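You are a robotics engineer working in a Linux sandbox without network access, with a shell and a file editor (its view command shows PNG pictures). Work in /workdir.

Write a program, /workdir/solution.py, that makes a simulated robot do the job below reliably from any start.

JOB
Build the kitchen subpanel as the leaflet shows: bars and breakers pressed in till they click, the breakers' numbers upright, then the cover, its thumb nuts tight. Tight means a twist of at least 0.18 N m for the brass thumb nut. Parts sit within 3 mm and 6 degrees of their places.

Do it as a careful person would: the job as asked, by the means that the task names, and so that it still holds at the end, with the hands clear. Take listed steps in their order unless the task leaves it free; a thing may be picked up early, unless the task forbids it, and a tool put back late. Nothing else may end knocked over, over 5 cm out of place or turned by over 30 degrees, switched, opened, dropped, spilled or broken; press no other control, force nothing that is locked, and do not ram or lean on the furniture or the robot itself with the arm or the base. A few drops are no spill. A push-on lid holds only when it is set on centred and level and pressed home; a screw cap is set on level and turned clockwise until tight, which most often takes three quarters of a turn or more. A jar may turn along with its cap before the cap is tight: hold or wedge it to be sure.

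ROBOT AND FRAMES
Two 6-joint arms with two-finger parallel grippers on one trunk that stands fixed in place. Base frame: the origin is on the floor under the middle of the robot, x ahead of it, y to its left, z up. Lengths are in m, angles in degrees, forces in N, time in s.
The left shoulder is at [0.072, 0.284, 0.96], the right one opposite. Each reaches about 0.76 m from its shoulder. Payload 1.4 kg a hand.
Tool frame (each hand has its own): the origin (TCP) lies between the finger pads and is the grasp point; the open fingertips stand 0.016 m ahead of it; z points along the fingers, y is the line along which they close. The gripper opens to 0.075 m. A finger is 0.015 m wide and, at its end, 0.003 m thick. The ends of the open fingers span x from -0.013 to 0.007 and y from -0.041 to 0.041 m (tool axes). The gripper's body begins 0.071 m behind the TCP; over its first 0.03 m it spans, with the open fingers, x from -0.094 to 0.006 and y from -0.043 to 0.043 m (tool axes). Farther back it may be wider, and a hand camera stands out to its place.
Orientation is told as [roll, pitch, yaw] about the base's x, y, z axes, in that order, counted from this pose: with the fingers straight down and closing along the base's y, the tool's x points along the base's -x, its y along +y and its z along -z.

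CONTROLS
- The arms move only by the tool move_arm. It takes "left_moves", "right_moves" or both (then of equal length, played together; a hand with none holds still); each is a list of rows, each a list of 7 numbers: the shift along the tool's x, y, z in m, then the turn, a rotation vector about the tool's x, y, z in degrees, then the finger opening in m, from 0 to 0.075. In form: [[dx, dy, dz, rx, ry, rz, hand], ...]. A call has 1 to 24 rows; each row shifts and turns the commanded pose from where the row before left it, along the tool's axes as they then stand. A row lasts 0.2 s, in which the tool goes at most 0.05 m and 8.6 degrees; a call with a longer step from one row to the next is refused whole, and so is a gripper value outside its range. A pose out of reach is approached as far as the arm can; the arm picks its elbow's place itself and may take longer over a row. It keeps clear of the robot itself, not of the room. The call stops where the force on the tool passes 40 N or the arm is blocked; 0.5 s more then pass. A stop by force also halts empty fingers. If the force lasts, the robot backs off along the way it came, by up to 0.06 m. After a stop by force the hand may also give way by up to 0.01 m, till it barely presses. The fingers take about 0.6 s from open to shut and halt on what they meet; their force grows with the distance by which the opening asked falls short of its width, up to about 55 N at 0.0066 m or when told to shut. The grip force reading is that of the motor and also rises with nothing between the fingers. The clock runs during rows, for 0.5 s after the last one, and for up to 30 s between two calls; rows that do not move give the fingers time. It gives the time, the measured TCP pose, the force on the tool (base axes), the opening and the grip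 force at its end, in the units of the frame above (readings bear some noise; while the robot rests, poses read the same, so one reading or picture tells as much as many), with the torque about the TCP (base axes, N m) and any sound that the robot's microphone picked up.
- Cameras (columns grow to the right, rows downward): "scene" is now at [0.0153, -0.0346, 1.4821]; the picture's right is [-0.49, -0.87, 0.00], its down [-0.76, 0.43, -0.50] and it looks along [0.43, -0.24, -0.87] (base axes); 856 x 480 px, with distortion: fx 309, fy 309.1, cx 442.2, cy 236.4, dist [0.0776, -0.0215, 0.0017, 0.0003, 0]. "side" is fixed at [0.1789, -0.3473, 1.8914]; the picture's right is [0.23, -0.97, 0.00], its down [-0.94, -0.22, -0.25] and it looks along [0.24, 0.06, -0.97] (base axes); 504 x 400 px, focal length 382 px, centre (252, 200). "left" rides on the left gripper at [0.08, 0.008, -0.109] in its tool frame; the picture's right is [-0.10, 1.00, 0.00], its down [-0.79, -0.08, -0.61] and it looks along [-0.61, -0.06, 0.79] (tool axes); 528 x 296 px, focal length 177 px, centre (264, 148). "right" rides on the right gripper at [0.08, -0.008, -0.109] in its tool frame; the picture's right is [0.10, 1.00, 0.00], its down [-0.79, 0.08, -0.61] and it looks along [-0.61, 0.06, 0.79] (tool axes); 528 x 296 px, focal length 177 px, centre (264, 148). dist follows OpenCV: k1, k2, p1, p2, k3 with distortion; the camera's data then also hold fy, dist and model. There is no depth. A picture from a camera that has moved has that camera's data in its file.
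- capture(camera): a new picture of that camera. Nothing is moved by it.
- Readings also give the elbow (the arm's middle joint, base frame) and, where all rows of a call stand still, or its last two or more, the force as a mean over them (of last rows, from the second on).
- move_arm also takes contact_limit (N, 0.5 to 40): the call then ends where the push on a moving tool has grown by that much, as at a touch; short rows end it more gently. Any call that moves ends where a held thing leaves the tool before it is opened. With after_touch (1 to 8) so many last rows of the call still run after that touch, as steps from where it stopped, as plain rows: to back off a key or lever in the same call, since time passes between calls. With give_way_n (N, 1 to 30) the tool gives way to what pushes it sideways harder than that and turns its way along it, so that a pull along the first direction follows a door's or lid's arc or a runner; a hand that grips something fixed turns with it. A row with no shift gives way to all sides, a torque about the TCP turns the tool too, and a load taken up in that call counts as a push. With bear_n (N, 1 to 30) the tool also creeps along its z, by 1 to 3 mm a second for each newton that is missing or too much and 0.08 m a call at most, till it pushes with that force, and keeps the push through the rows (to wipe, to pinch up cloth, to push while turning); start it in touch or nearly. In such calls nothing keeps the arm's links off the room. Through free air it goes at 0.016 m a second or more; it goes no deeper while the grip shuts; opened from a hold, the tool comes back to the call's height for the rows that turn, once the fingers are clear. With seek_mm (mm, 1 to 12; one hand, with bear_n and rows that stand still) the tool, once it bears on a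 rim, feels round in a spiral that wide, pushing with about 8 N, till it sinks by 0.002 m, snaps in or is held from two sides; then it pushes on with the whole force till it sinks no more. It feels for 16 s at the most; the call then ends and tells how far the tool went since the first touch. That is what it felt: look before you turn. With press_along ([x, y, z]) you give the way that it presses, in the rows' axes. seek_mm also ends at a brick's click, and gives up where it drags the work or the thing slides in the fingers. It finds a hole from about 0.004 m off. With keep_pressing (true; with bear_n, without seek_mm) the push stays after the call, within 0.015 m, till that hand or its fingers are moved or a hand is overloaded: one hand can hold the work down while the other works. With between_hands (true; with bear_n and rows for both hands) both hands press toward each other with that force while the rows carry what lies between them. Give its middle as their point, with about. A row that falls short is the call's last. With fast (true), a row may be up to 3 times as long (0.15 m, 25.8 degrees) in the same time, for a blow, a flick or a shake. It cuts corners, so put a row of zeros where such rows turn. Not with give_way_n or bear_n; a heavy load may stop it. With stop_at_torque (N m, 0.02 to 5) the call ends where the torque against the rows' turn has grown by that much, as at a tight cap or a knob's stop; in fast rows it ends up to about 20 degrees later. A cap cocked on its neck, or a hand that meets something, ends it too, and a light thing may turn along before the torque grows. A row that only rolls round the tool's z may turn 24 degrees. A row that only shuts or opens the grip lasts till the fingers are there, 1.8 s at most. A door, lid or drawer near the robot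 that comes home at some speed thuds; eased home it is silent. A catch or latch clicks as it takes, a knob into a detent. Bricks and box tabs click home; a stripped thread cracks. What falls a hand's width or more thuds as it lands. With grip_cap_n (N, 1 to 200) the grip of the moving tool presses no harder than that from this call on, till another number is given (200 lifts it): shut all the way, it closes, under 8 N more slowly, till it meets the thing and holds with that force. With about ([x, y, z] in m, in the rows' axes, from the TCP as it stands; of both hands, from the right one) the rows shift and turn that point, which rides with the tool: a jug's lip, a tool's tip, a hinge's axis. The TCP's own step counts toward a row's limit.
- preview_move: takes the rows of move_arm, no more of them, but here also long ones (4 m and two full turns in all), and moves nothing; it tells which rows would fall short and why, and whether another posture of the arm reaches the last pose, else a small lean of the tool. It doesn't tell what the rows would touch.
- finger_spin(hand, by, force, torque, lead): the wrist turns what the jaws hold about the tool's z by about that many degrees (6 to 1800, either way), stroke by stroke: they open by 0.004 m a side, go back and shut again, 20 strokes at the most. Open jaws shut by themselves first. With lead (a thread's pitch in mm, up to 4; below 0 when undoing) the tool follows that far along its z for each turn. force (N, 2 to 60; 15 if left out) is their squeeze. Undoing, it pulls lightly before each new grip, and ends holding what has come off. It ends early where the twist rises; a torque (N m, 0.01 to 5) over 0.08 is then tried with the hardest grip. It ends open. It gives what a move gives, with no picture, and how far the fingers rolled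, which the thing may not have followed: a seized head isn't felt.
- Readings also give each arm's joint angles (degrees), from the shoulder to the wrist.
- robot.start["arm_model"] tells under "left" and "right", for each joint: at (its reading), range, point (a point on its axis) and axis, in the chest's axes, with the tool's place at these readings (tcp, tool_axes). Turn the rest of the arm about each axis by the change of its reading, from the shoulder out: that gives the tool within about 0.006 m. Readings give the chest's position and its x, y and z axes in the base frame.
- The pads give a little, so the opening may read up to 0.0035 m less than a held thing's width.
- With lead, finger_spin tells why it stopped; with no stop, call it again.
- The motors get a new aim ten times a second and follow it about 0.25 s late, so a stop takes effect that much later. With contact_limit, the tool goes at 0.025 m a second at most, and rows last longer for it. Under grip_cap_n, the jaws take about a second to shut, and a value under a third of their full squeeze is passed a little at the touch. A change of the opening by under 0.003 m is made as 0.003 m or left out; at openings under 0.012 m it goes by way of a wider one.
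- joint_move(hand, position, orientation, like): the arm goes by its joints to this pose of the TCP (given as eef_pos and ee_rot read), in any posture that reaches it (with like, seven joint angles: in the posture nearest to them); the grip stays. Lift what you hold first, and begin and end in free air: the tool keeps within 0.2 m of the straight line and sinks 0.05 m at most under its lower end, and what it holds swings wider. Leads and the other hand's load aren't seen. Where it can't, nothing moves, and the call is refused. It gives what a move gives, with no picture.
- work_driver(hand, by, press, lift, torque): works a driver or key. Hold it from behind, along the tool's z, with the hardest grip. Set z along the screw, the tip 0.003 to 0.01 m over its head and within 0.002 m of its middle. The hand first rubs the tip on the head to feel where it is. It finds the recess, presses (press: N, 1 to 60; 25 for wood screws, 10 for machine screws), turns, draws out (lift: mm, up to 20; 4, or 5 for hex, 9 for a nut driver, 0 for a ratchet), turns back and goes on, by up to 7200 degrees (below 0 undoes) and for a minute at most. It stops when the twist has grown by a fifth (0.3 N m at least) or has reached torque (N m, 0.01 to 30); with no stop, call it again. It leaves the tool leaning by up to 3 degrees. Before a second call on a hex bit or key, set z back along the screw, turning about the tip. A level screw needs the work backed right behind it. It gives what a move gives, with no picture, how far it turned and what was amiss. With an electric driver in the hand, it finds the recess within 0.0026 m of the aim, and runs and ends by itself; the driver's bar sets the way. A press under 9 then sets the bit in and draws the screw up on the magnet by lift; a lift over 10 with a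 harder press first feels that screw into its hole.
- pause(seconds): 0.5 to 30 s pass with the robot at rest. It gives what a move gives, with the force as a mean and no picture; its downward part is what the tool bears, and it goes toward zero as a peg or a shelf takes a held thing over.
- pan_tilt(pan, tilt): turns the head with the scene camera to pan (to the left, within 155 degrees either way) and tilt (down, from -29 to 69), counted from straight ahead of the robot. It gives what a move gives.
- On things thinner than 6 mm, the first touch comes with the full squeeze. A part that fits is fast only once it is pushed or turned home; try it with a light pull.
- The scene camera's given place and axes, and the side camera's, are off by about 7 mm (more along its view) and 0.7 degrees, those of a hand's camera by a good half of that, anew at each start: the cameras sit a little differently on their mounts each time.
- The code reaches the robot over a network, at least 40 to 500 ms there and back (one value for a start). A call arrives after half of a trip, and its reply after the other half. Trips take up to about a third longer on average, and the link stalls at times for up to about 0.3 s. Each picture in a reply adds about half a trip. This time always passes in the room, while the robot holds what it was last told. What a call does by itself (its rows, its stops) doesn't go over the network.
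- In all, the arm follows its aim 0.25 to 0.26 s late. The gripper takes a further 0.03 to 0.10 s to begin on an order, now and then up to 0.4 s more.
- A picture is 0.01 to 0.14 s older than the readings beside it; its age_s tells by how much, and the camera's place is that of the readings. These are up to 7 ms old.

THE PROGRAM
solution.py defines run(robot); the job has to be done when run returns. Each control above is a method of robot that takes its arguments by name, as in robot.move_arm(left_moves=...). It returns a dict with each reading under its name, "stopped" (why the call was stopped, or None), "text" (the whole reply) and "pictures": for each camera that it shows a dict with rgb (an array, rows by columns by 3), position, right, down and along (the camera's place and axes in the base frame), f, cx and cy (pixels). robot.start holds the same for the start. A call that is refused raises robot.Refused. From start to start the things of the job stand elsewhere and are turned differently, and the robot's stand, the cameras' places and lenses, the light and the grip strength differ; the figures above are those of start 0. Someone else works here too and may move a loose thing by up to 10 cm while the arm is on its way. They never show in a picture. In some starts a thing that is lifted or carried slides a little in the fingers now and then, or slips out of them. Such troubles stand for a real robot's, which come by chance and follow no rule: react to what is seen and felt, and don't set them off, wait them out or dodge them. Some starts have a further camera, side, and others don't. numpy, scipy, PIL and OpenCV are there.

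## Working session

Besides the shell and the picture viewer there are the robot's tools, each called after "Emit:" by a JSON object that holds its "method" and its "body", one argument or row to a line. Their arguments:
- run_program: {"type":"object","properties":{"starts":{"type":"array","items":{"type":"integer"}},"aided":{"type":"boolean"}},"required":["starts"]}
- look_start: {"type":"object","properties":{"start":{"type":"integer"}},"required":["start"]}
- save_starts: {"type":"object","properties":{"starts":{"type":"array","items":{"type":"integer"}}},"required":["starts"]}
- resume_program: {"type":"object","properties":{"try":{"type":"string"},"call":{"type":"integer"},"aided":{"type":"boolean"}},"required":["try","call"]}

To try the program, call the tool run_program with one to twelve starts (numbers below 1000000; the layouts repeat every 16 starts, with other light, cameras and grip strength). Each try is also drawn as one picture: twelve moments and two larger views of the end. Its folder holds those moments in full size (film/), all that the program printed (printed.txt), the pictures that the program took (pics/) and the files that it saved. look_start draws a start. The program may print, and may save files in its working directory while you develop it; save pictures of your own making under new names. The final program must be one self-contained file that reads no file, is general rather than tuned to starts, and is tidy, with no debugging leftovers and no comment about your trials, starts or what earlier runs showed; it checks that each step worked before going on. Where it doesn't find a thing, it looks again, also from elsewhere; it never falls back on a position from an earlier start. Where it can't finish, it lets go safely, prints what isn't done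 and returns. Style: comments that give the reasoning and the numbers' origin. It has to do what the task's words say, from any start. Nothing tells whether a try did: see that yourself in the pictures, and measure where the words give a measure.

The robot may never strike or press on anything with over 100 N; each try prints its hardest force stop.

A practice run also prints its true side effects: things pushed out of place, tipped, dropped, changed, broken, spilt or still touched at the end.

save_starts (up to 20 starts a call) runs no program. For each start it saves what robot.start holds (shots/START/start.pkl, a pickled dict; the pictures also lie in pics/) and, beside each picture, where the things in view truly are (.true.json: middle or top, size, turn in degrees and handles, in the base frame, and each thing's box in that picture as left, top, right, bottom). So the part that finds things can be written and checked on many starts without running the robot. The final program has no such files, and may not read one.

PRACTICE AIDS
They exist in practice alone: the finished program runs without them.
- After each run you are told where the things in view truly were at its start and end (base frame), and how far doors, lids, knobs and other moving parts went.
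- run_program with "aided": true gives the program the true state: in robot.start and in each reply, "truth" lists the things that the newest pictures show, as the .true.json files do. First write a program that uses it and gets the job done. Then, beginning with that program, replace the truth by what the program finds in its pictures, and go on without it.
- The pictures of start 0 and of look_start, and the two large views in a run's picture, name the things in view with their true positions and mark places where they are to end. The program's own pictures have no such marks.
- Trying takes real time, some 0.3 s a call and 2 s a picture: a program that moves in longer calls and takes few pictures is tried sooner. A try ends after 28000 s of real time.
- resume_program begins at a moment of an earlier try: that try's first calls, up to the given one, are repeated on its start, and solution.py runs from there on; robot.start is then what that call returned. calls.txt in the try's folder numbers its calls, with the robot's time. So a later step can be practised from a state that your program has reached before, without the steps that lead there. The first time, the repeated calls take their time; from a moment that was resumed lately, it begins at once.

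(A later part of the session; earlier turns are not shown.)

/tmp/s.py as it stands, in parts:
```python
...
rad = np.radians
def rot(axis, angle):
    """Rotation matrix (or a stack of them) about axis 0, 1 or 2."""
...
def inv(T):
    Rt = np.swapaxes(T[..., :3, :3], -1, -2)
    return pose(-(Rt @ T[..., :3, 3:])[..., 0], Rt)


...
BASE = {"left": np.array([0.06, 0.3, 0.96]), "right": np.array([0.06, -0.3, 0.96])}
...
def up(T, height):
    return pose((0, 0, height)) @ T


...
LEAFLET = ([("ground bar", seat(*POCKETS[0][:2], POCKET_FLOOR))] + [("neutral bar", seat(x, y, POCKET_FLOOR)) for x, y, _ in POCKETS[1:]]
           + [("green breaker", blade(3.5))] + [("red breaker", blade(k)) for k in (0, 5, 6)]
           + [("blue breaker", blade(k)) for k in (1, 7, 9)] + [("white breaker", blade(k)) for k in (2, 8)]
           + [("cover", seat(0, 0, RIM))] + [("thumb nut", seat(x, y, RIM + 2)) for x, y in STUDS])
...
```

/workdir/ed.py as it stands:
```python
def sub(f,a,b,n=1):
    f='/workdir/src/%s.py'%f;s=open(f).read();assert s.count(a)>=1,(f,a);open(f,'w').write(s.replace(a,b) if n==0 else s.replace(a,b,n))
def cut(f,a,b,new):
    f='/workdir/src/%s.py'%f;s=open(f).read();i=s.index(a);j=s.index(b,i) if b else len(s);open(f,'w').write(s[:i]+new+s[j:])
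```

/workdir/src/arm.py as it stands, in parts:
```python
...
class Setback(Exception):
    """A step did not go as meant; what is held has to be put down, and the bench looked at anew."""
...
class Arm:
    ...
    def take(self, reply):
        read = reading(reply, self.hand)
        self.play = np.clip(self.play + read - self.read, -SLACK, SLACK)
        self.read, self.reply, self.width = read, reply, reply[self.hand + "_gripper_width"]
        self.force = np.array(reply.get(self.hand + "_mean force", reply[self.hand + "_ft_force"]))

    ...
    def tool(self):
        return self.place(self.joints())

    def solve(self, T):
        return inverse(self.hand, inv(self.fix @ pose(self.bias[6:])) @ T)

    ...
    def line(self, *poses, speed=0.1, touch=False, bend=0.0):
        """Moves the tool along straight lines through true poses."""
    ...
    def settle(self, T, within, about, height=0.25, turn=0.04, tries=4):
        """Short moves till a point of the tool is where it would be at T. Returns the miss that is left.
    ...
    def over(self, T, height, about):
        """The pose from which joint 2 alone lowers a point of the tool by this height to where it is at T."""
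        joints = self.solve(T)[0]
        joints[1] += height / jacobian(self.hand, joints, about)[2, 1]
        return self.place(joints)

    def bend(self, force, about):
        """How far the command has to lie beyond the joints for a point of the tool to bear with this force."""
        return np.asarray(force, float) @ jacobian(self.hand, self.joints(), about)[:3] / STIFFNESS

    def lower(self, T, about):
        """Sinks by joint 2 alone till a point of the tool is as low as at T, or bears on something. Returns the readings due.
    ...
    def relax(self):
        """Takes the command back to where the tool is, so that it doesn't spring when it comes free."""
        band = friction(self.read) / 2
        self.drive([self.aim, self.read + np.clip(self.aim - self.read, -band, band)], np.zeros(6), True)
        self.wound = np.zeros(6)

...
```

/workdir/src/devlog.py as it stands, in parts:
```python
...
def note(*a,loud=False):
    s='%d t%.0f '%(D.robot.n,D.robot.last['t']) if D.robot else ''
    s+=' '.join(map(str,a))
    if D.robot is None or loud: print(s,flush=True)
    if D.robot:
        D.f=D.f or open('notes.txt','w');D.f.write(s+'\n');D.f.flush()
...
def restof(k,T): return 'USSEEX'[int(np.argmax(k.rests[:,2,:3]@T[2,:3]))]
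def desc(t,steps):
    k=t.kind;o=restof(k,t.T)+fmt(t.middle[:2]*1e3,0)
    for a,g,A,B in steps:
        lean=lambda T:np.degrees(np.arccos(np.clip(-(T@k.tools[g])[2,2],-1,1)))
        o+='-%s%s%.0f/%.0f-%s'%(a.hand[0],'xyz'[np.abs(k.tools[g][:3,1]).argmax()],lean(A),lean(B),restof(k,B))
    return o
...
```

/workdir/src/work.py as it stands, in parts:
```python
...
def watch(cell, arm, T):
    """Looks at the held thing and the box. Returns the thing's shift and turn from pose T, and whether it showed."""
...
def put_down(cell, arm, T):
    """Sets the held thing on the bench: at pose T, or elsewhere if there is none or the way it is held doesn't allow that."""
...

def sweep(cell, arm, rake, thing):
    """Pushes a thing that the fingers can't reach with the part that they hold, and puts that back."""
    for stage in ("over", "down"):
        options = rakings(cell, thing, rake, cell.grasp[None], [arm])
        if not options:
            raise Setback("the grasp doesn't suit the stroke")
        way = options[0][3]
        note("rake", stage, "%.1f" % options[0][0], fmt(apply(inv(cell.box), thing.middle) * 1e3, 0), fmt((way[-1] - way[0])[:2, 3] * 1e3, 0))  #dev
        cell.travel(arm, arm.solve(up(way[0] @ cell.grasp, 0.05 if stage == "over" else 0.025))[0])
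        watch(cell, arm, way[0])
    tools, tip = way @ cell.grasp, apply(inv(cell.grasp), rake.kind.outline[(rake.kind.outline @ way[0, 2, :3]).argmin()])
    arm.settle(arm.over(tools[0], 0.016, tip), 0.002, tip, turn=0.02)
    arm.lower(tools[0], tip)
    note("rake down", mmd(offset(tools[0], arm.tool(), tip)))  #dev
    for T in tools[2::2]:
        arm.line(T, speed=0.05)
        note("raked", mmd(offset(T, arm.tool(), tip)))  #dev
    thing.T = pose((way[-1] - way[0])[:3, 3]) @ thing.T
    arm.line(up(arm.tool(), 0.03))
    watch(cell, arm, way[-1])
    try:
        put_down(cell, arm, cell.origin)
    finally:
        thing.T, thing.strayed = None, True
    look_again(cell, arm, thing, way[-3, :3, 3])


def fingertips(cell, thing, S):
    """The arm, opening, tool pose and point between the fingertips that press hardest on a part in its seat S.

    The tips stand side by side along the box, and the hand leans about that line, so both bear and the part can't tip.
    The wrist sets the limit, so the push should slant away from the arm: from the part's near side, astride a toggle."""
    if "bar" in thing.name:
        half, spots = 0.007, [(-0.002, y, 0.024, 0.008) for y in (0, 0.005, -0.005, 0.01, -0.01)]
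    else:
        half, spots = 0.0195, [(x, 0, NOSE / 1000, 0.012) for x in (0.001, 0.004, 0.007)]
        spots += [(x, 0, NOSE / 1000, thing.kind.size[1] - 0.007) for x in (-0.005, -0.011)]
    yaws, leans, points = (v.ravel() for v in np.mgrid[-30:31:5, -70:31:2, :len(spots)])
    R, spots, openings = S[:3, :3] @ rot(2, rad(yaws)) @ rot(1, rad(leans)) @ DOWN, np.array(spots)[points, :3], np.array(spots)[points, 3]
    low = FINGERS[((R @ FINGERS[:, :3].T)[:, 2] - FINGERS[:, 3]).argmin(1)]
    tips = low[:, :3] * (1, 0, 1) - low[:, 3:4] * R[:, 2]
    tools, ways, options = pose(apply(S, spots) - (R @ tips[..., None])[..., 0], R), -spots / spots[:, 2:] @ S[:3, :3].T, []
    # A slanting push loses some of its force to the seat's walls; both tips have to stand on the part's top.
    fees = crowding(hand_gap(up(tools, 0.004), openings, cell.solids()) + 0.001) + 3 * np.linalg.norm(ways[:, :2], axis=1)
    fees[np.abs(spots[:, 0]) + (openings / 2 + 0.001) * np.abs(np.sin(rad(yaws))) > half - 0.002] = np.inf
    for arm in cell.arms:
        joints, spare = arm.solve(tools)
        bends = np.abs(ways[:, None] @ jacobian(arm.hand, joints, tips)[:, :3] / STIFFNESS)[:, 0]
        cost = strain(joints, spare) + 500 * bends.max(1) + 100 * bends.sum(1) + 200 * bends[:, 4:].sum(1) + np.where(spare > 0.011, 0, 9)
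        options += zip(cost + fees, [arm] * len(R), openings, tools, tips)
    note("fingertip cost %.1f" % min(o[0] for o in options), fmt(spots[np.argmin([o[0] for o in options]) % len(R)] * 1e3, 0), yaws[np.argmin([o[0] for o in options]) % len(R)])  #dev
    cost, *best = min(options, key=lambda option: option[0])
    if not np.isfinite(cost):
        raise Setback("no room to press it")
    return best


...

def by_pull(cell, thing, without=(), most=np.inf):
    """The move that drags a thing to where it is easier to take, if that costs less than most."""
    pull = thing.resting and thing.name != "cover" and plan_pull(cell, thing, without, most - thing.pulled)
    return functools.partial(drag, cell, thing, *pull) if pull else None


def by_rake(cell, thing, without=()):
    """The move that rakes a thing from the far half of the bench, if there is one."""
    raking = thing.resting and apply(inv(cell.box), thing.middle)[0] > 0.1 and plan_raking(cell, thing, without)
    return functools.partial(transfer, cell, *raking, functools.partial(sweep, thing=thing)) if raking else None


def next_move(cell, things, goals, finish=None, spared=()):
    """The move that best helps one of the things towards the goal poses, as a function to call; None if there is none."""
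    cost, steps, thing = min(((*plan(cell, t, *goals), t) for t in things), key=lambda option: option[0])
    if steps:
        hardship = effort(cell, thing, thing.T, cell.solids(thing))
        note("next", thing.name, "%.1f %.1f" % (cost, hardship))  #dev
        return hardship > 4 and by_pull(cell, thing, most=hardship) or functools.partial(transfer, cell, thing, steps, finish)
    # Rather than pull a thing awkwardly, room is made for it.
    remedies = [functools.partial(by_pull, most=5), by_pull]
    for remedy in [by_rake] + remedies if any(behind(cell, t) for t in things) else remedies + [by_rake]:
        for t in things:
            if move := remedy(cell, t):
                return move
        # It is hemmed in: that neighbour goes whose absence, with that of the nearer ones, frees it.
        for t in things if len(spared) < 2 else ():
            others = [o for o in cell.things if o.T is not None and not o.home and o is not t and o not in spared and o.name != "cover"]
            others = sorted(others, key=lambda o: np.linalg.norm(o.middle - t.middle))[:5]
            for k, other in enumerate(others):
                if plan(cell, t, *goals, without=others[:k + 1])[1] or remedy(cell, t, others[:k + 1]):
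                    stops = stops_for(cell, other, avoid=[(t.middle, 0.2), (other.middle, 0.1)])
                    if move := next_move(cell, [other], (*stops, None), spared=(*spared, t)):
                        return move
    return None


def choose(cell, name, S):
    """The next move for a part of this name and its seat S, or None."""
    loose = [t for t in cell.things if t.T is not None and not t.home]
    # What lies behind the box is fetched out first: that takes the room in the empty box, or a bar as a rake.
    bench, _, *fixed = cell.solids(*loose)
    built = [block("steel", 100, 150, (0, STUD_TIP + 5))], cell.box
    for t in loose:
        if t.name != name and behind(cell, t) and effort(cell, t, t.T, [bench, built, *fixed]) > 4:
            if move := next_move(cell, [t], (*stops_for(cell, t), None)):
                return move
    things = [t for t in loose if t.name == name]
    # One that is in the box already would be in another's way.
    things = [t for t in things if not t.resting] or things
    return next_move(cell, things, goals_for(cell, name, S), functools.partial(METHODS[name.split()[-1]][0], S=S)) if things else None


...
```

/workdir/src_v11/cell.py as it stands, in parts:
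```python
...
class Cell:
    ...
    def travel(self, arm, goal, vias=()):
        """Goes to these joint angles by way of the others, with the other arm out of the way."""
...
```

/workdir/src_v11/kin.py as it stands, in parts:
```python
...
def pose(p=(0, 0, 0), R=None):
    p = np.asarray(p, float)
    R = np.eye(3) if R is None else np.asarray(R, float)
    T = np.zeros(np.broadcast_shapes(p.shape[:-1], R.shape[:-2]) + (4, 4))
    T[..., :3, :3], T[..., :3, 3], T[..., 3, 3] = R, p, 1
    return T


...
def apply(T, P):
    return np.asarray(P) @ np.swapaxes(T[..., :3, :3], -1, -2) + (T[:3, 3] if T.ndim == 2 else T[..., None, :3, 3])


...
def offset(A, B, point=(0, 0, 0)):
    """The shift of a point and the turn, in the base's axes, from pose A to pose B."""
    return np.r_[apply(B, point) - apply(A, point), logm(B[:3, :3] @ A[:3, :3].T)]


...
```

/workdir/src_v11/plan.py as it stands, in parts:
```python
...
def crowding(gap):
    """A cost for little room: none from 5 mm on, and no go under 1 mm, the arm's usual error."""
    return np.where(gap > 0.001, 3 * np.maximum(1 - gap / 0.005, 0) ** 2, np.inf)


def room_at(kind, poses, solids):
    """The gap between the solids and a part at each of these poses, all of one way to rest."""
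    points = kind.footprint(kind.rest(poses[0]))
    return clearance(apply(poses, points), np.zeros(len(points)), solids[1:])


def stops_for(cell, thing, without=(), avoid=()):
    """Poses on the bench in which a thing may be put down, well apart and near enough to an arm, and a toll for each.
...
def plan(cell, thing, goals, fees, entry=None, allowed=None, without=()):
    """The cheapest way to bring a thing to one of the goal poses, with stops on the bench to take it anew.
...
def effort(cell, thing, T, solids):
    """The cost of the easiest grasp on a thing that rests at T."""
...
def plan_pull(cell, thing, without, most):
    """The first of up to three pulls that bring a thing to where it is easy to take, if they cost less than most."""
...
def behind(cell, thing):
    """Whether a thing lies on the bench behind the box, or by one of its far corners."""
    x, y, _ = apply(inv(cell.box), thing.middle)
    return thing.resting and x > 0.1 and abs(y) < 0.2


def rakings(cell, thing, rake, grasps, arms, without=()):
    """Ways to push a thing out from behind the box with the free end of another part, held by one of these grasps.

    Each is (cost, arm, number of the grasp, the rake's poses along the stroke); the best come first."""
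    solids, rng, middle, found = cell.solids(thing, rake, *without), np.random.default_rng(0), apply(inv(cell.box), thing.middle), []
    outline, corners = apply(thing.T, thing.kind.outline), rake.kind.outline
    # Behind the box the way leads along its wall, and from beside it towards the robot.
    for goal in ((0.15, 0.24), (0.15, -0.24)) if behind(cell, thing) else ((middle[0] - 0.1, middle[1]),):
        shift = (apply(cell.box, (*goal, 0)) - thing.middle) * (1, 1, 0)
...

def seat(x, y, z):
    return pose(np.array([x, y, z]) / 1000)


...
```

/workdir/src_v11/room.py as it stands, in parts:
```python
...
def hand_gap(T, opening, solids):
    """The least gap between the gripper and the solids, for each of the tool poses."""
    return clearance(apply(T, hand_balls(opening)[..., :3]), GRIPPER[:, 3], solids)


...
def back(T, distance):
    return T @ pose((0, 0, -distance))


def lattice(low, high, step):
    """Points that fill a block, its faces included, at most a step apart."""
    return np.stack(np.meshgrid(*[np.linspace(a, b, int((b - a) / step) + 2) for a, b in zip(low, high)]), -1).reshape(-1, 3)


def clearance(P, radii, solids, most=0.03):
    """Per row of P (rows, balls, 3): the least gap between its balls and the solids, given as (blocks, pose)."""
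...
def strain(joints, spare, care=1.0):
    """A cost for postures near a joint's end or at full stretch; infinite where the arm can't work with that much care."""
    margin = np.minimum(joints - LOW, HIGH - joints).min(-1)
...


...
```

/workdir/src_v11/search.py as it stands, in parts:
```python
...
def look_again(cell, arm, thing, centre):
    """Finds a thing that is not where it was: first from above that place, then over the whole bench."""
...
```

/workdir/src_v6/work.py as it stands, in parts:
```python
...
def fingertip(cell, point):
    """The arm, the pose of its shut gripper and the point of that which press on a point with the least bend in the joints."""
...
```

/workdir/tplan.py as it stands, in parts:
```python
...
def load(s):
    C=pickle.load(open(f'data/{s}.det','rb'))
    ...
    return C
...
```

```bash
cd /workdir && cat > e48.py <<'EOF'
from ed import *
cut('plan','def rakings(cell','def seat(x, y, z)','''def remoteness(cell, kind, poses):
    """How far a part at each of these poses has yet to be pushed: out from behind the box, off the back edge, and to an arm."""
    middles = apply(poses, kind.middle[None])[:, 0]
    x, y, _ = apply(inv(cell.box), middles).T
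    rays = [(middles - base) @ (1, 1j, 0) for base in BASE.values()]
    # A leaning hand takes a long part best where that points at the arm.
    across = np.ptp(kind.size) * poses[:, :3, kind.size.argmax()] @ (1, 1j, 0)
    reach = np.min([np.maximum(np.abs(ray), 0.5) + np.abs((across / ray).imag * ray) for ray in rays], 0)
    return reach + 1.5 * (x > 0.1) * np.maximum(0.23 - np.abs(y), 0) + 2 * np.maximum(x - 0.17, 0)


def shoves(cell, thing):
    """The best straight pushes on a thing with an upright face 2 cm wide. Each is tried out as meant, and 5 mm to either side.

    Each is (the face's normal, its place every 3 cm of the way, the gain up to there, the loose parts in the way)."""
    kind, rest = thing.kind, thing.kind.rests[thing.kind.rest(thing.T)]
    level, half = thing.T @ inv(rest), (np.abs(rest[:3, :3]) @ kind.size)[:2] / 2
    others = [t for t in cell.things if t.T is not None and not t.home and t not in (thing, cell.held) and t.name != "cover"]
    solids = cell.solids(thing, *others)
    # Places and directions on the bench are complex numbers here, in the thing's frame as it lies.
    grid = lattice((*-half, 0), (*half, 0), 0.005)[::2, :2]
    outward = np.sign(grid) * (np.abs(grid) > half - 1e-6) @ (1, 1j)
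    rim, outward = grid[outward != 0] @ (1, 1j), outward[outward != 0]
    angles, slants, sides, errors = np.mgrid[0:360:10, -20:21:20, -30:31:10, -5:6:5].reshape(4, -1)
    normal, way = np.exp(1j * rad([angles, angles + slants]))
    ahead = rim / way[:, None] - 0.001j * sides[:, None]
    face = (np.where(np.abs(ahead.imag) < 0.025, ahead.real, 0).min(1) - 0.012 + 0.001j * sides) * way
    middle, spin, holds, free = 0 * way, 1 + 0 * way, np.ones(len(way), bool), np.ones(len(way), bool)
    least, far = min(room_at(kind, thing.T[None], solids)[0] - 0.001, 0.002), remoteness(cell, kind, thing.T[None])
    faces, gains, met = [face], [np.zeros(len(way) // 3)], [np.zeros((len(others), len(way)), bool)]
    for _ in range(10):
        for _ in range(6):
            face = face + 0.005 * way
            P = (spin[:, None] * rim + (middle - face)[:, None]) / normal[:, None] - 0.001j * errors[:, None]
            depths = np.where(np.abs(P.imag) < 0.01, np.maximum(-P.real, 0), 0)
            # The deepest point goes with the face, till the face's edge slides off a side that is 45 degrees aslant.
            depth, lever, side = depths.max(1), spin * rim[depths.argmax(1)], spin * outward[depths.argmax(1)] / way
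            holds &= (depth == 0) | (np.abs(side) > 1.1) | (side.real < -0.7)
            step = way * depth * holds
            turn = np.exp(1j * (step * lever.conj()).imag / (half @ half + np.abs(lever) ** 2))
            middle, spin = middle + step + lever * (1 - turn), spin * turn
        poses = level @ pose(np.c_[middle.real, middle.imag, 0 * sides], rot(2, np.angle(spin))) @ rest
        free &= room_at(kind, poses, solids) > least
        met.append(met[-1] | np.reshape([room_at(kind, poses, [None, (t.kind.blocks, t.T)]) < 0.008 for t in others], met[0].shape))
        # To take a part out of the way is worth 4 cm.
        gain = np.where(free, far - remoteness(cell, kind, poses) - 0.04 * met[-1].sum(0), -1)
        faces.append(face), gains.append(gain.reshape(-1, 3).mean(1) - 0.002 * len(faces))
    gains, found = np.array(gains), []
    for k in gains.max(0).reshape(36, -1).argmax(1) + np.arange(36) * (gains.shape[1] // 36):
        count = gains[:, k].argmax() + 1
        points = np.r_[normal[3 * k], np.array(faces)[:count, 3 * k]]
        points = np.c_[points.real, points.imag, np.zeros(count + 1)]
        blocking = [t for t, hit in zip(others, met[count - 1][:, 3 * k:3 * k + 3]) if hit.any()]
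        found.append((level[:3, :3] @ points[0], apply(level, points[1:]), gains[:count, k], blocking))
    return sorted((shove for shove in found if shove[2][-1] > 0.02), key=lambda shove: -shove[2][-1])[:10]


def rakings(cell, thing, rake, shove, grasps, arms):
    """Ways to make a push with the broad side of another part, held by one of these grasps, as far as the arm gets.

    Each is (cost, arm, number of the grasp, the rake's poses along the way); the best come first."""
    normal, path, gains, blocking = shove
    solids, corners, found = cell.solids(thing, rake, *blocking), rake.kind.outline, []
    # The side stays upright, or it would ride up on the thing; about its normal the rake may tilt as it likes.
    facing = rot(2, np.arctan2(normal[1], normal[0])) @ rot(0, rad(np.arange(0, 360, 15)))
    R = (facing[:, None] @ rot(2, rad([0, 180]) - rad(90) * rake.kind.size.argmin())).reshape(-1, 3, 3)
    P = corners @ R.transpose(0, 2, 1)
    low = np.ma.masked_where(np.repeat(P[..., 2:] > P[..., 2:].min(1, keepdims=True) + 0.01, 3, 2), P)
    feet = np.c_[low.mean(1).data[:, :2], P[..., 2].min(1)] + normal * rake.kind.size.min() / 2
    narrow = 2 * np.maximum(1 - (low * np.cross(normal, (0, 0, 1))).sum(2).ptp(1).data / 0.04, 0)
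    poses = pose(path[:, None] - feet, R)
    room = clearance(apply(poses.reshape(-1, 4, 4), corners), np.zeros(len(corners)), solids[1:]).reshape(len(path), -1)
    room[0] = np.minimum(room[0], clearance(apply(poses[0], corners), np.zeros(len(corners)), [(thing.kind.blocks, thing.T)]))
    for arm in arms:
        r, g = np.nonzero(((R[:, None] @ grasps[:, :3, 2:3])[..., 2, 0] < -0.25) & (room[0] > 0.004)[:, None])
        cost, best = np.zeros(len(r)), {}
        for k in range(len(path)):
            tools = poses[k, r] @ grasps[g]
            here = strain(*arm.solve(tools)) + crowding(room[k, r] / 2)
            for some in np.array_split(np.nonzero(here < 6)[0], len(r) // 2000 + 1):
                if len(some):
                    here[some] += crowding(hand_gap(tools[some], 0.025, solids + [(thing.kind.blocks, thing.T)] * (k == 0)) / 2.5)
            keep = np.argsort(np.maximum(cost, here))[:min((here < 6).sum(), 400)]
            r, g, cost = r[keep], g[keep], np.maximum(cost, here)[keep]
            for total, n, m in zip(cost + narrow[r] + 25 * (0.6 - gains[k]), r, g) if gains[k] > 0.02 else ():
                best[m] = min(best.get(m, (np.inf,)), (total, arm, m, poses[:k + 1, n]), key=lambda option: option[0])
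            if not len(r):
                break
        found += best.values()
    return sorted(found, key=lambda option: option[0])


def plan_raking(cell, thing):
    """The push that best fetches a thing, the part to make it with, and the steps that bring that there; or None."""
    rakes = [t for t in cell.things if t.T is not None and not t.home and t is not thing and t.name.endswith(("bar", "breaker"))]
    # Of each shape, the one that is easiest to take.
    rakes = {tuple(t.kind.size): t for t in sorted(rakes, key=lambda t: -effort(cell, t, t.T, cell.solids(t)))}.values()
    choices = []
    for shove in shoves(cell, thing):
        for rake in rakes:
            if rake not in shove[3] and all(25 * (0.6 - shove[2][-1]) < choice[0][0][0] - 1 for choice in choices):
                options = rakings(cell, thing, rake, shove, rake.kind.tools, cell.arms)[:40]
                choices += [(options, shove, rake)] * bool(options)
    best = np.inf, None
    for options, shove, rake in sorted(choices, key=lambda choice: choice[0][0][0])[:4]:
        allowed = np.zeros((2, len(options), len(rake.kind.tools)), bool)
        for k, (_, arm, g, _) in enumerate(options):
            allowed[cell.arms.index(arm), k, g] = True
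        goals, fees = np.array([option[3][0] for option in options]), np.array([option[0] for option in options])
        cost, steps = plan(cell, rake, up(goals, 0.003), 3 * fees, None, allowed, shove[3]) if 3 * fees[0] + 2 < best[0] else best
        best = (cost, (shove, rake, steps)) if cost < best[0] else best
    return best[1]


''')
cut('work','def sweep(cell','def fingertips(','''def sweep(cell, arm, rake, thing, shove):
    """Pushes a thing that the fingers can't reach with the part that they hold, and puts that back."""
    for height in (0.05, 0.025):
        options = rakings(cell, thing, rake, shove, cell.grasp[None], [arm])
        if not options:
            raise Setback("the grasp doesn't suit the stroke")
        way = options[0][3]
        note("rake", "over" if height > .03 else "down", "%.1f" % options[0][0], fmt(apply(inv(cell.box), thing.middle)[:2] * 1e3, 0), fmt((way[-1] - way[0])[:2, 3] * 1e3, 0))  #dev
        cell.travel(arm, arm.solve(up(way[0] @ cell.grasp, height))[0])
        watch(cell, arm, way[0])
    tools, tip = way @ cell.grasp, apply(inv(cell.grasp), rake.kind.outline[(rake.kind.outline @ way[0, 2, :3]).argmin()])
    arm.settle(arm.over(tools[0], 0.018, tip), 0.002, tip, turn=0.02)
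    arm.lower(tools[0], tip)
    note("rake down", mmd(offset(tools[0], arm.tool(), tip)))  #dev
    # It slides on the bench under a light push, and stops where the arm gives by more than pushing a part takes.
    for T in tools[1:]:
        arm.line(T, speed=0.05, touch=True, bend=arm.bend((0, 0, -1), tip))
        note("raked", mmd(offset(T, arm.tool(), tip)))  #dev
        if np.linalg.norm(offset(T, arm.tool(), tip)[:3]) > 0.016:
            break
    shift = (apply(arm.tool(), tip) - apply(tools[0], tip)) * (1, 1, 0)
    thing.T, centre = pose(shift) @ thing.T, thing.middle + 0.7 * shift
    arm.relax()
    arm.line(up(arm.tool(), 0.03))
    watch(cell, arm, way[-1])
    try:
        put_down(cell, arm, cell.origin)
    finally:
        thing.T, thing.strayed = None, True
    look_again(cell, arm, thing, centre)


''')
cut('work','def by_pull(cell','def choose(cell','''def by_pull(cell, thing, without=(), most=np.inf):
    """The move that drags a breaker to where it is easier to take, if that costs less than most.

    The metal parts cling to the bench more than to a fingertip."""
    pull = thing.resting and "breaker" in thing.name and plan_pull(cell, thing, without, most - thing.pulled)
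    return functools.partial(drag, cell, thing, *pull) if pull else None


def clear_for(cell, thing, other, spared):
    """The move that takes another part away from a thing, if there is one."""
    stops = stops_for(cell, other, avoid=[(thing.middle, 0.2), (other.middle, 0.1)])
    return next_move(cell, [other], (*stops, None), spared=(*spared, thing)) if len(spared) < 2 and other not in spared else None


def by_rake(cell, thing, spared):
    """The move that pushes a thing nearer with another part, or makes way for that; if there is one."""
    if not thing.resting or thing.name == "cover" or not (raking := plan_raking(cell, thing)):
        return None
    shove, rake, steps = raking
    note("raking", thing.name, fmt(shove[2] * 1e3, 0), fmt(shove[0][:2], 2), [t.name for t in shove[3]])  #dev
    if shove[3]:
        return next(filter(None, (clear_for(cell, thing, other, spared) for other in shove[3])), None)
    return functools.partial(transfer, cell, rake, steps, functools.partial(sweep, thing=thing, shove=shove))


def next_move(cell, things, goals, finish=None, spared=()):
    """The move that best helps one of the things towards the goal poses, as a function to call; None if there is none."""
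    cost, steps, thing = min(((*plan(cell, t, *goals), t) for t in things), key=lambda option: option[0])
    if steps:
        hardship = effort(cell, thing, thing.T, cell.solids(thing))
        note("next", thing.name, "%.1f %.1f" % (cost, hardship))  #dev
        move = hardship > 4 and by_pull(cell, thing, most=hardship) or hardship > 7 and by_rake(cell, thing, spared)
        return move or functools.partial(transfer, cell, thing, steps, finish)
    if move := next(filter(None, (by_rake(cell, t, spared) for t in things if behind(cell, t))), None):
        return move
    # Rather than pull a thing awkwardly, room is made for it.
    for most in (5, np.inf):
        if move := next(filter(None, (by_pull(cell, t, most=most) for t in things)), None):
            return move
        # That neighbour goes whose absence, with that of the nearer ones, frees it.
        for t in things if len(spared) < 2 else ():
            others = [o for o in cell.things if o.T is not None and not o.home and o is not t and o not in spared and o.name != "cover"]
            others = sorted(others, key=lambda o: np.linalg.norm(o.middle - t.middle))[:5]
            for k, other in enumerate(others):
                if most == 5 and plan(cell, t, *goals, without=others[:k + 1])[1] or by_pull(cell, t, others[:k + 1], most):
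                    if move := clear_for(cell, t, other, spared):
                        return move
    return next(filter(None, (by_rake(cell, t, spared) for t in things if not behind(cell, t))), None)


''')
EOF
python e48.py && cat > tplan2.py <<'EOF'
from tplan import *
import resource
P_=sys.modules["plan"]
P_.note=work.note=lambda *a,**k:print("  ",*a) if a[0]!='next' else 0
def simulate(C,t,normal,way,err=0.):
    kind=t.kind;rest=kind.rests[kind.rest(t.T)];level=t.T@inv(rest);half=(np.abs(rest[:3,:3])@kind.size)[:2]/2
    grid=lattice((*-half,0),(*half,0),.002)[::2,:2];out=np.sign(grid)*(np.abs(grid)>half-1e-6)@(1,1j);rim=grid[out!=0]@(1,1j);out=out[out!=0]
    a,b=apply(inv(level),way)@(1,1j,0);n=(normal@level[:3,:3])@(1,1j,0);w=(b-a)/abs(b-a);m,s=0,1
    for f in np.linspace(a,b,150):
        P=(s*rim+m-f)/n-1j*err;d=np.where(abs(P.imag)<.01,np.maximum(-P.real,0),0);j=d.argmax();sd=s*out[j]/w
        if d[j]>0 and abs(sd)<1.1 and sd.real>-.7: break
        st=w*d[j];l=s*rim[j];tu=np.exp(1j*(st*np.conj(l)).imag/(half@half+abs(l)**2));m,s=m+st+l*(1-tu),s*tu
    return level@pose((m.real,m.imag,0),rot(2,np.angle(s)))@rest
def where(C,t): return fmt(apply(inv(C.box),t.middle)[:2]*1e3,0)+'%.0f'%(np.degrees(np.arctan2(t.T[1,1],t.T[0,1]))%180)
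if __name__=='__main__':
 for s in sys.argv[1:]:
  C=load(s)
  for name,S in LEAFLET[:3]:
    S=C.box@S
    for it in range(14):
        t0=time.time();m=choose(C,name,S)
        if m is None: print(s,'NONE');break
        u=m.args[1]
        if 'bar' not in u.name or u.name!=name or m.func is drag or getattr(m.args[3],'func',0) is sweep or u.middle[0]>.55: print(s,'%.0fs'%(time.time()-t0),m.func.__name__,u.name,restof(u.kind,u.T),where(C,u),desc(u,m.args[2]) if m.func is transfer else fmt((m.args[4]-m.args[3])[:2]*1e3,0),flush=True)
        if m.func is drag: u.T=m.args[2];u.pulled+=1
        elif len(m.args[2])>1 or m.args[3] is None: u.T=m.args[2][0][3]
        elif m.args[3].func is sweep:
            t,sh=m.args[3].keywords['thing'],m.args[3].keywords['shove'];arm,g=m.args[2][0][:2];o=rakings(C,t,u,sh,u.kind.tools[g][None],[arm]);n=len(o[0][3]);b=where(C,t)
            t.T=simulate(C,t,sh[0],sh[1][[0,n-1]],np.random.uniform(-.005,.005));print('   stroke %.1f'%o[0][0],fmt((o[0][3][-1]-o[0][3][0])[:2,3]*1e3,0),b,'->',where(C,t))
        else: u.T,u.home=S,True;break
  print('rss',resource.getrusage(0).ru_maxrss//1024)
EOF
(timeout 550 python tplan2.py 3 9 > o1.txt 2>&1 & timeout 550 python tplan2.py 8 11 > o2.txt 2>&1; wait; cat o1.txt o2.txt)
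```

```text
   raking neutral bar [0 17 77 137 194 248 296 343 388] [0.21 -0.98] []
3 5s transfer green breaker S [25 -230]81 S[572 -340]-rz50/40-E-rz30/52-E
   raking neutral bar [0 17 77 137 194 248 296 343 388] [0.21 -0.98] []
3 6s transfer green breaker E [-185 -524]60 E[361 -635]-rz30/52-E
   stroke 6.8 [-34 -238] [185 6]102 -> [167 -219]123
   raking neutral bar [0 28 58] [-0.45 -0.89] []
3 7s transfer red breaker U [26 -311]86 U[572 -422]-ry50/40-E-rz50/56-E
   raking neutral bar [0 28 13 39 62 76 87] [-0.45 -0.89] ['red breaker']
   pull red breaker 1.5 0 0
3 8s drag red breaker S [136 -309]162 [26 -15]
   raking neutral bar [0 28 26 39 62 76 87] [-0.45 -0.89] ['red breaker']
3 8s transfer red breaker S [157 -327]171 S[703 -438]-rx50/40-U
   raking neutral bar [0 28 53 79 102 116 127] [-0.45 -0.89] []
3 8s transfer red breaker E [-173 -143]30 E[374 -254]-ry30/30-E-rz40/67-U
   raking neutral bar [0 28 53 79 102 116 127] [-0.45 -0.89] []
3 7s transfer red breaker E [-185 130]150 E[362 20]-rz40/67-U
   stroke 14.0 [-109 -103] [167 -219]123 -> [75 -314]156
3 4s transfer neutral bar S [75 -314]156 S[622 -425]-rz30/30-S-ry50/40-U-rx20/20-U
3 1s transfer neutral bar U [52 -239]150 U[599 -349]-rx20/20-U
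rss 206
   raking neutral bar [0 -4 25 59 87 95 103 149 186 206] [0.41 -0.91] ['red breaker']
   pull red breaker 2.1 0 1
   pull white breaker 1.9 0 0
9 15s drag white breaker S [136 -342]14 [-52 -30]
   raking neutral bar [0 -4 25 59 87 95 103 149 186 206] [0.41 -0.91] ['red breaker']
   pull red breaker 4.3 0 0
9 13s drag red breaker S [125 -238]82 [60 -104]
   raking neutral bar [0 -4 25 59 87 135 143 189 226 246] [0.41 -0.91] []
9 7s transfer green breaker S [-3 -247]87 S[488 -3]-lz50/40-E-lz30/41-E
   raking neutral bar [0 -4 25 59 87 135 143 189 226 246] [0.41 -0.91] []
9 5s transfer green breaker E [-173 285]120 E[322 530]-lz30/41-E
   stroke 10.4 [16 -209] [132 -49]104 -> [120 -214]56
9 2s transfer neutral bar S [120 -214]56 S[612 29]-rz40/50-E-lx60/30-U-lx0/0-U
rss 254
   raking neutral bar [0 26 77 127 174 220 226 236 244] [0.15 -0.99] ['green breaker']
8 6s transfer green breaker S [148 -243]100 S[753 -292]-rz60/60-S
   raking neutral bar [0 28 78 126 174 220 264] [0.32 -0.95] []
8 6s transfer ground bar S [-186 104]78 S[419 53]-rz30/60-E-rx40/55-E
   raking neutral bar [0 28 78 126 174 220 264] [0.32 -0.95] []
8 5s transfer ground bar E [-138 -24]60 E[468 -75]-rx40/55-E
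   stroke 12.1 [-3 -180] [157 -63]109 -> [159 -231]118
   raking neutral bar [0 8 31 57 81 59 71 80 85] [-0.37 -0.93] ['red breaker']
   pull red breaker 2.2 0 0
8 8s drag red breaker S [31 -353]112 [-105 0]
   raking neutral bar [0 8 31 57 81 99 111 120 125] [-0.37 -0.93] []
8 6s transfer red breaker S [-213 -190]143 S[393 -241]-rz70/62-U
   stroke 14.0 [-160 -179] [159 -231]118 -> [20 -396]159
8 1s transfer neutral bar S [20 -396]159 S[626 -446]-rz30/60-E-rx50/40-U-rx0/4-U
rss 216
   raking ground bar [0 16 73 130 166] [-0.02 -1.00] ['green breaker']
11 3s transfer green breaker U [50 -216]95 U[612 -224]-ry30/30-U
   raking ground bar [0 16 73 130 180 193] [-0.02 -1.00] []
11 3s transfer white breaker U [-54 -220]101 U[509 -228]-ry10/10-U-ly40/50-E-rz40/57-E
   raking ground bar [0 16 73 130 180 193] [-0.02 -1.00] []
11 3s transfer white breaker U [-149 -0]0 U[413 -9]-ly40/50-E-rz40/57-E
   raking ground bar [0 16 73 130 180 193] [-0.02 -1.00] []
11 3s transfer white breaker E [-185 178]180 E[378 170]-rz40/57-E
   stroke 11.6 [-54 -140] [169 -130]119 -> [124 -255]127
   raking ground bar [0 6 19 32 47 69 99 135 151] [-0.97 0.22] []
11 9s transfer neutral bar S [-224 36]116 S[339 27]-lz30/30-S-rz30/60-E
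   raking ground bar [0 6 19 32 47 69 99 135 151] [-0.97 0.22] []
11 6s transfer neutral bar S [-185 -155]150 S[378 -163]-rz30/60-E
   stroke 13.0 [-234 54] [124 -255]127 -> [-19 -196]31
rss 216
```

```bash
cd /workdir && ls && wc -l src/*.py && cat cfg.json
```

```text
__pycache__
ba0.py
boxfits.pkl
boxfits2.pkl
boxfits3.pkl
brkviews.pkl
build.py
cfg.json
cl.py
data
dev.py
drs.py
e42.py
e43.py
e44.py
e45.py
e46.py
e47.py
e48.py
ed.py
ev.py
exs.py
fin.py
fitbox.py
fitbrk.py
h1.npy
h2.npy
heard.py
heldset.py
mkclose.py
mkdata.py
mkheld.py
mkheld2.py
mkheld3.py
mkheld4.py
mkw.py
mm.py
mock.py
mont.py
mounts.pkl
mx.py
nn.py
nuts.py
o1
o1.txt
o2
o2.txt
pics
pl.py
pops.py
prs.py
prstat.py
q1.py
q2.py
q3.py
runs
shots
slips.py
sol_drag.py
sol_main.py
sol_nut.py
sol_nut2.py
sol_press.py
sol_t.py
solution.py
src
src_v1
src_v10
src_v11
src_v2
src_v3
src_v4
src_v5
src_v6
src_v7
src_v8
src_v9
src_v9b
st.py
st2.py
start0
t1.py
t2.py
t3.py
t_kin.py
tclose.py
tdet.py
tdet8.py
tex.py
tfar.py
tft.py
theld.py
theld4.py
tin.py
top.py
tplan.py
tplan2.py
tpress.py
tr.py
tres.py
tri.pkl
trk.py
tw.py
tw2.py
up.py
v
vdet.py
zoom.py
   259 src/arm.py
    45 src/cam.py
   153 src/cell.py
   158 src/colours.py
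    65 src/devlog.py
   151 src/edges.py
    69 src/explore.py
    92 src/grips.py
    59 src/hand.py
   116 src/kin.py
    64 src/lab.py
    51 src/parts.py
   403 src/plan.py
   133 src/room.py
   298 src/search.py
   126 src/shapes.py
    20 src/tap.py
   782 src/work.py
  3044 total
{"seats": [0, 1, 2], "special": [[0.602, 0.036, [12, 13, 14, 15, 16]]], "stop": 2, "minutes": 45}
```

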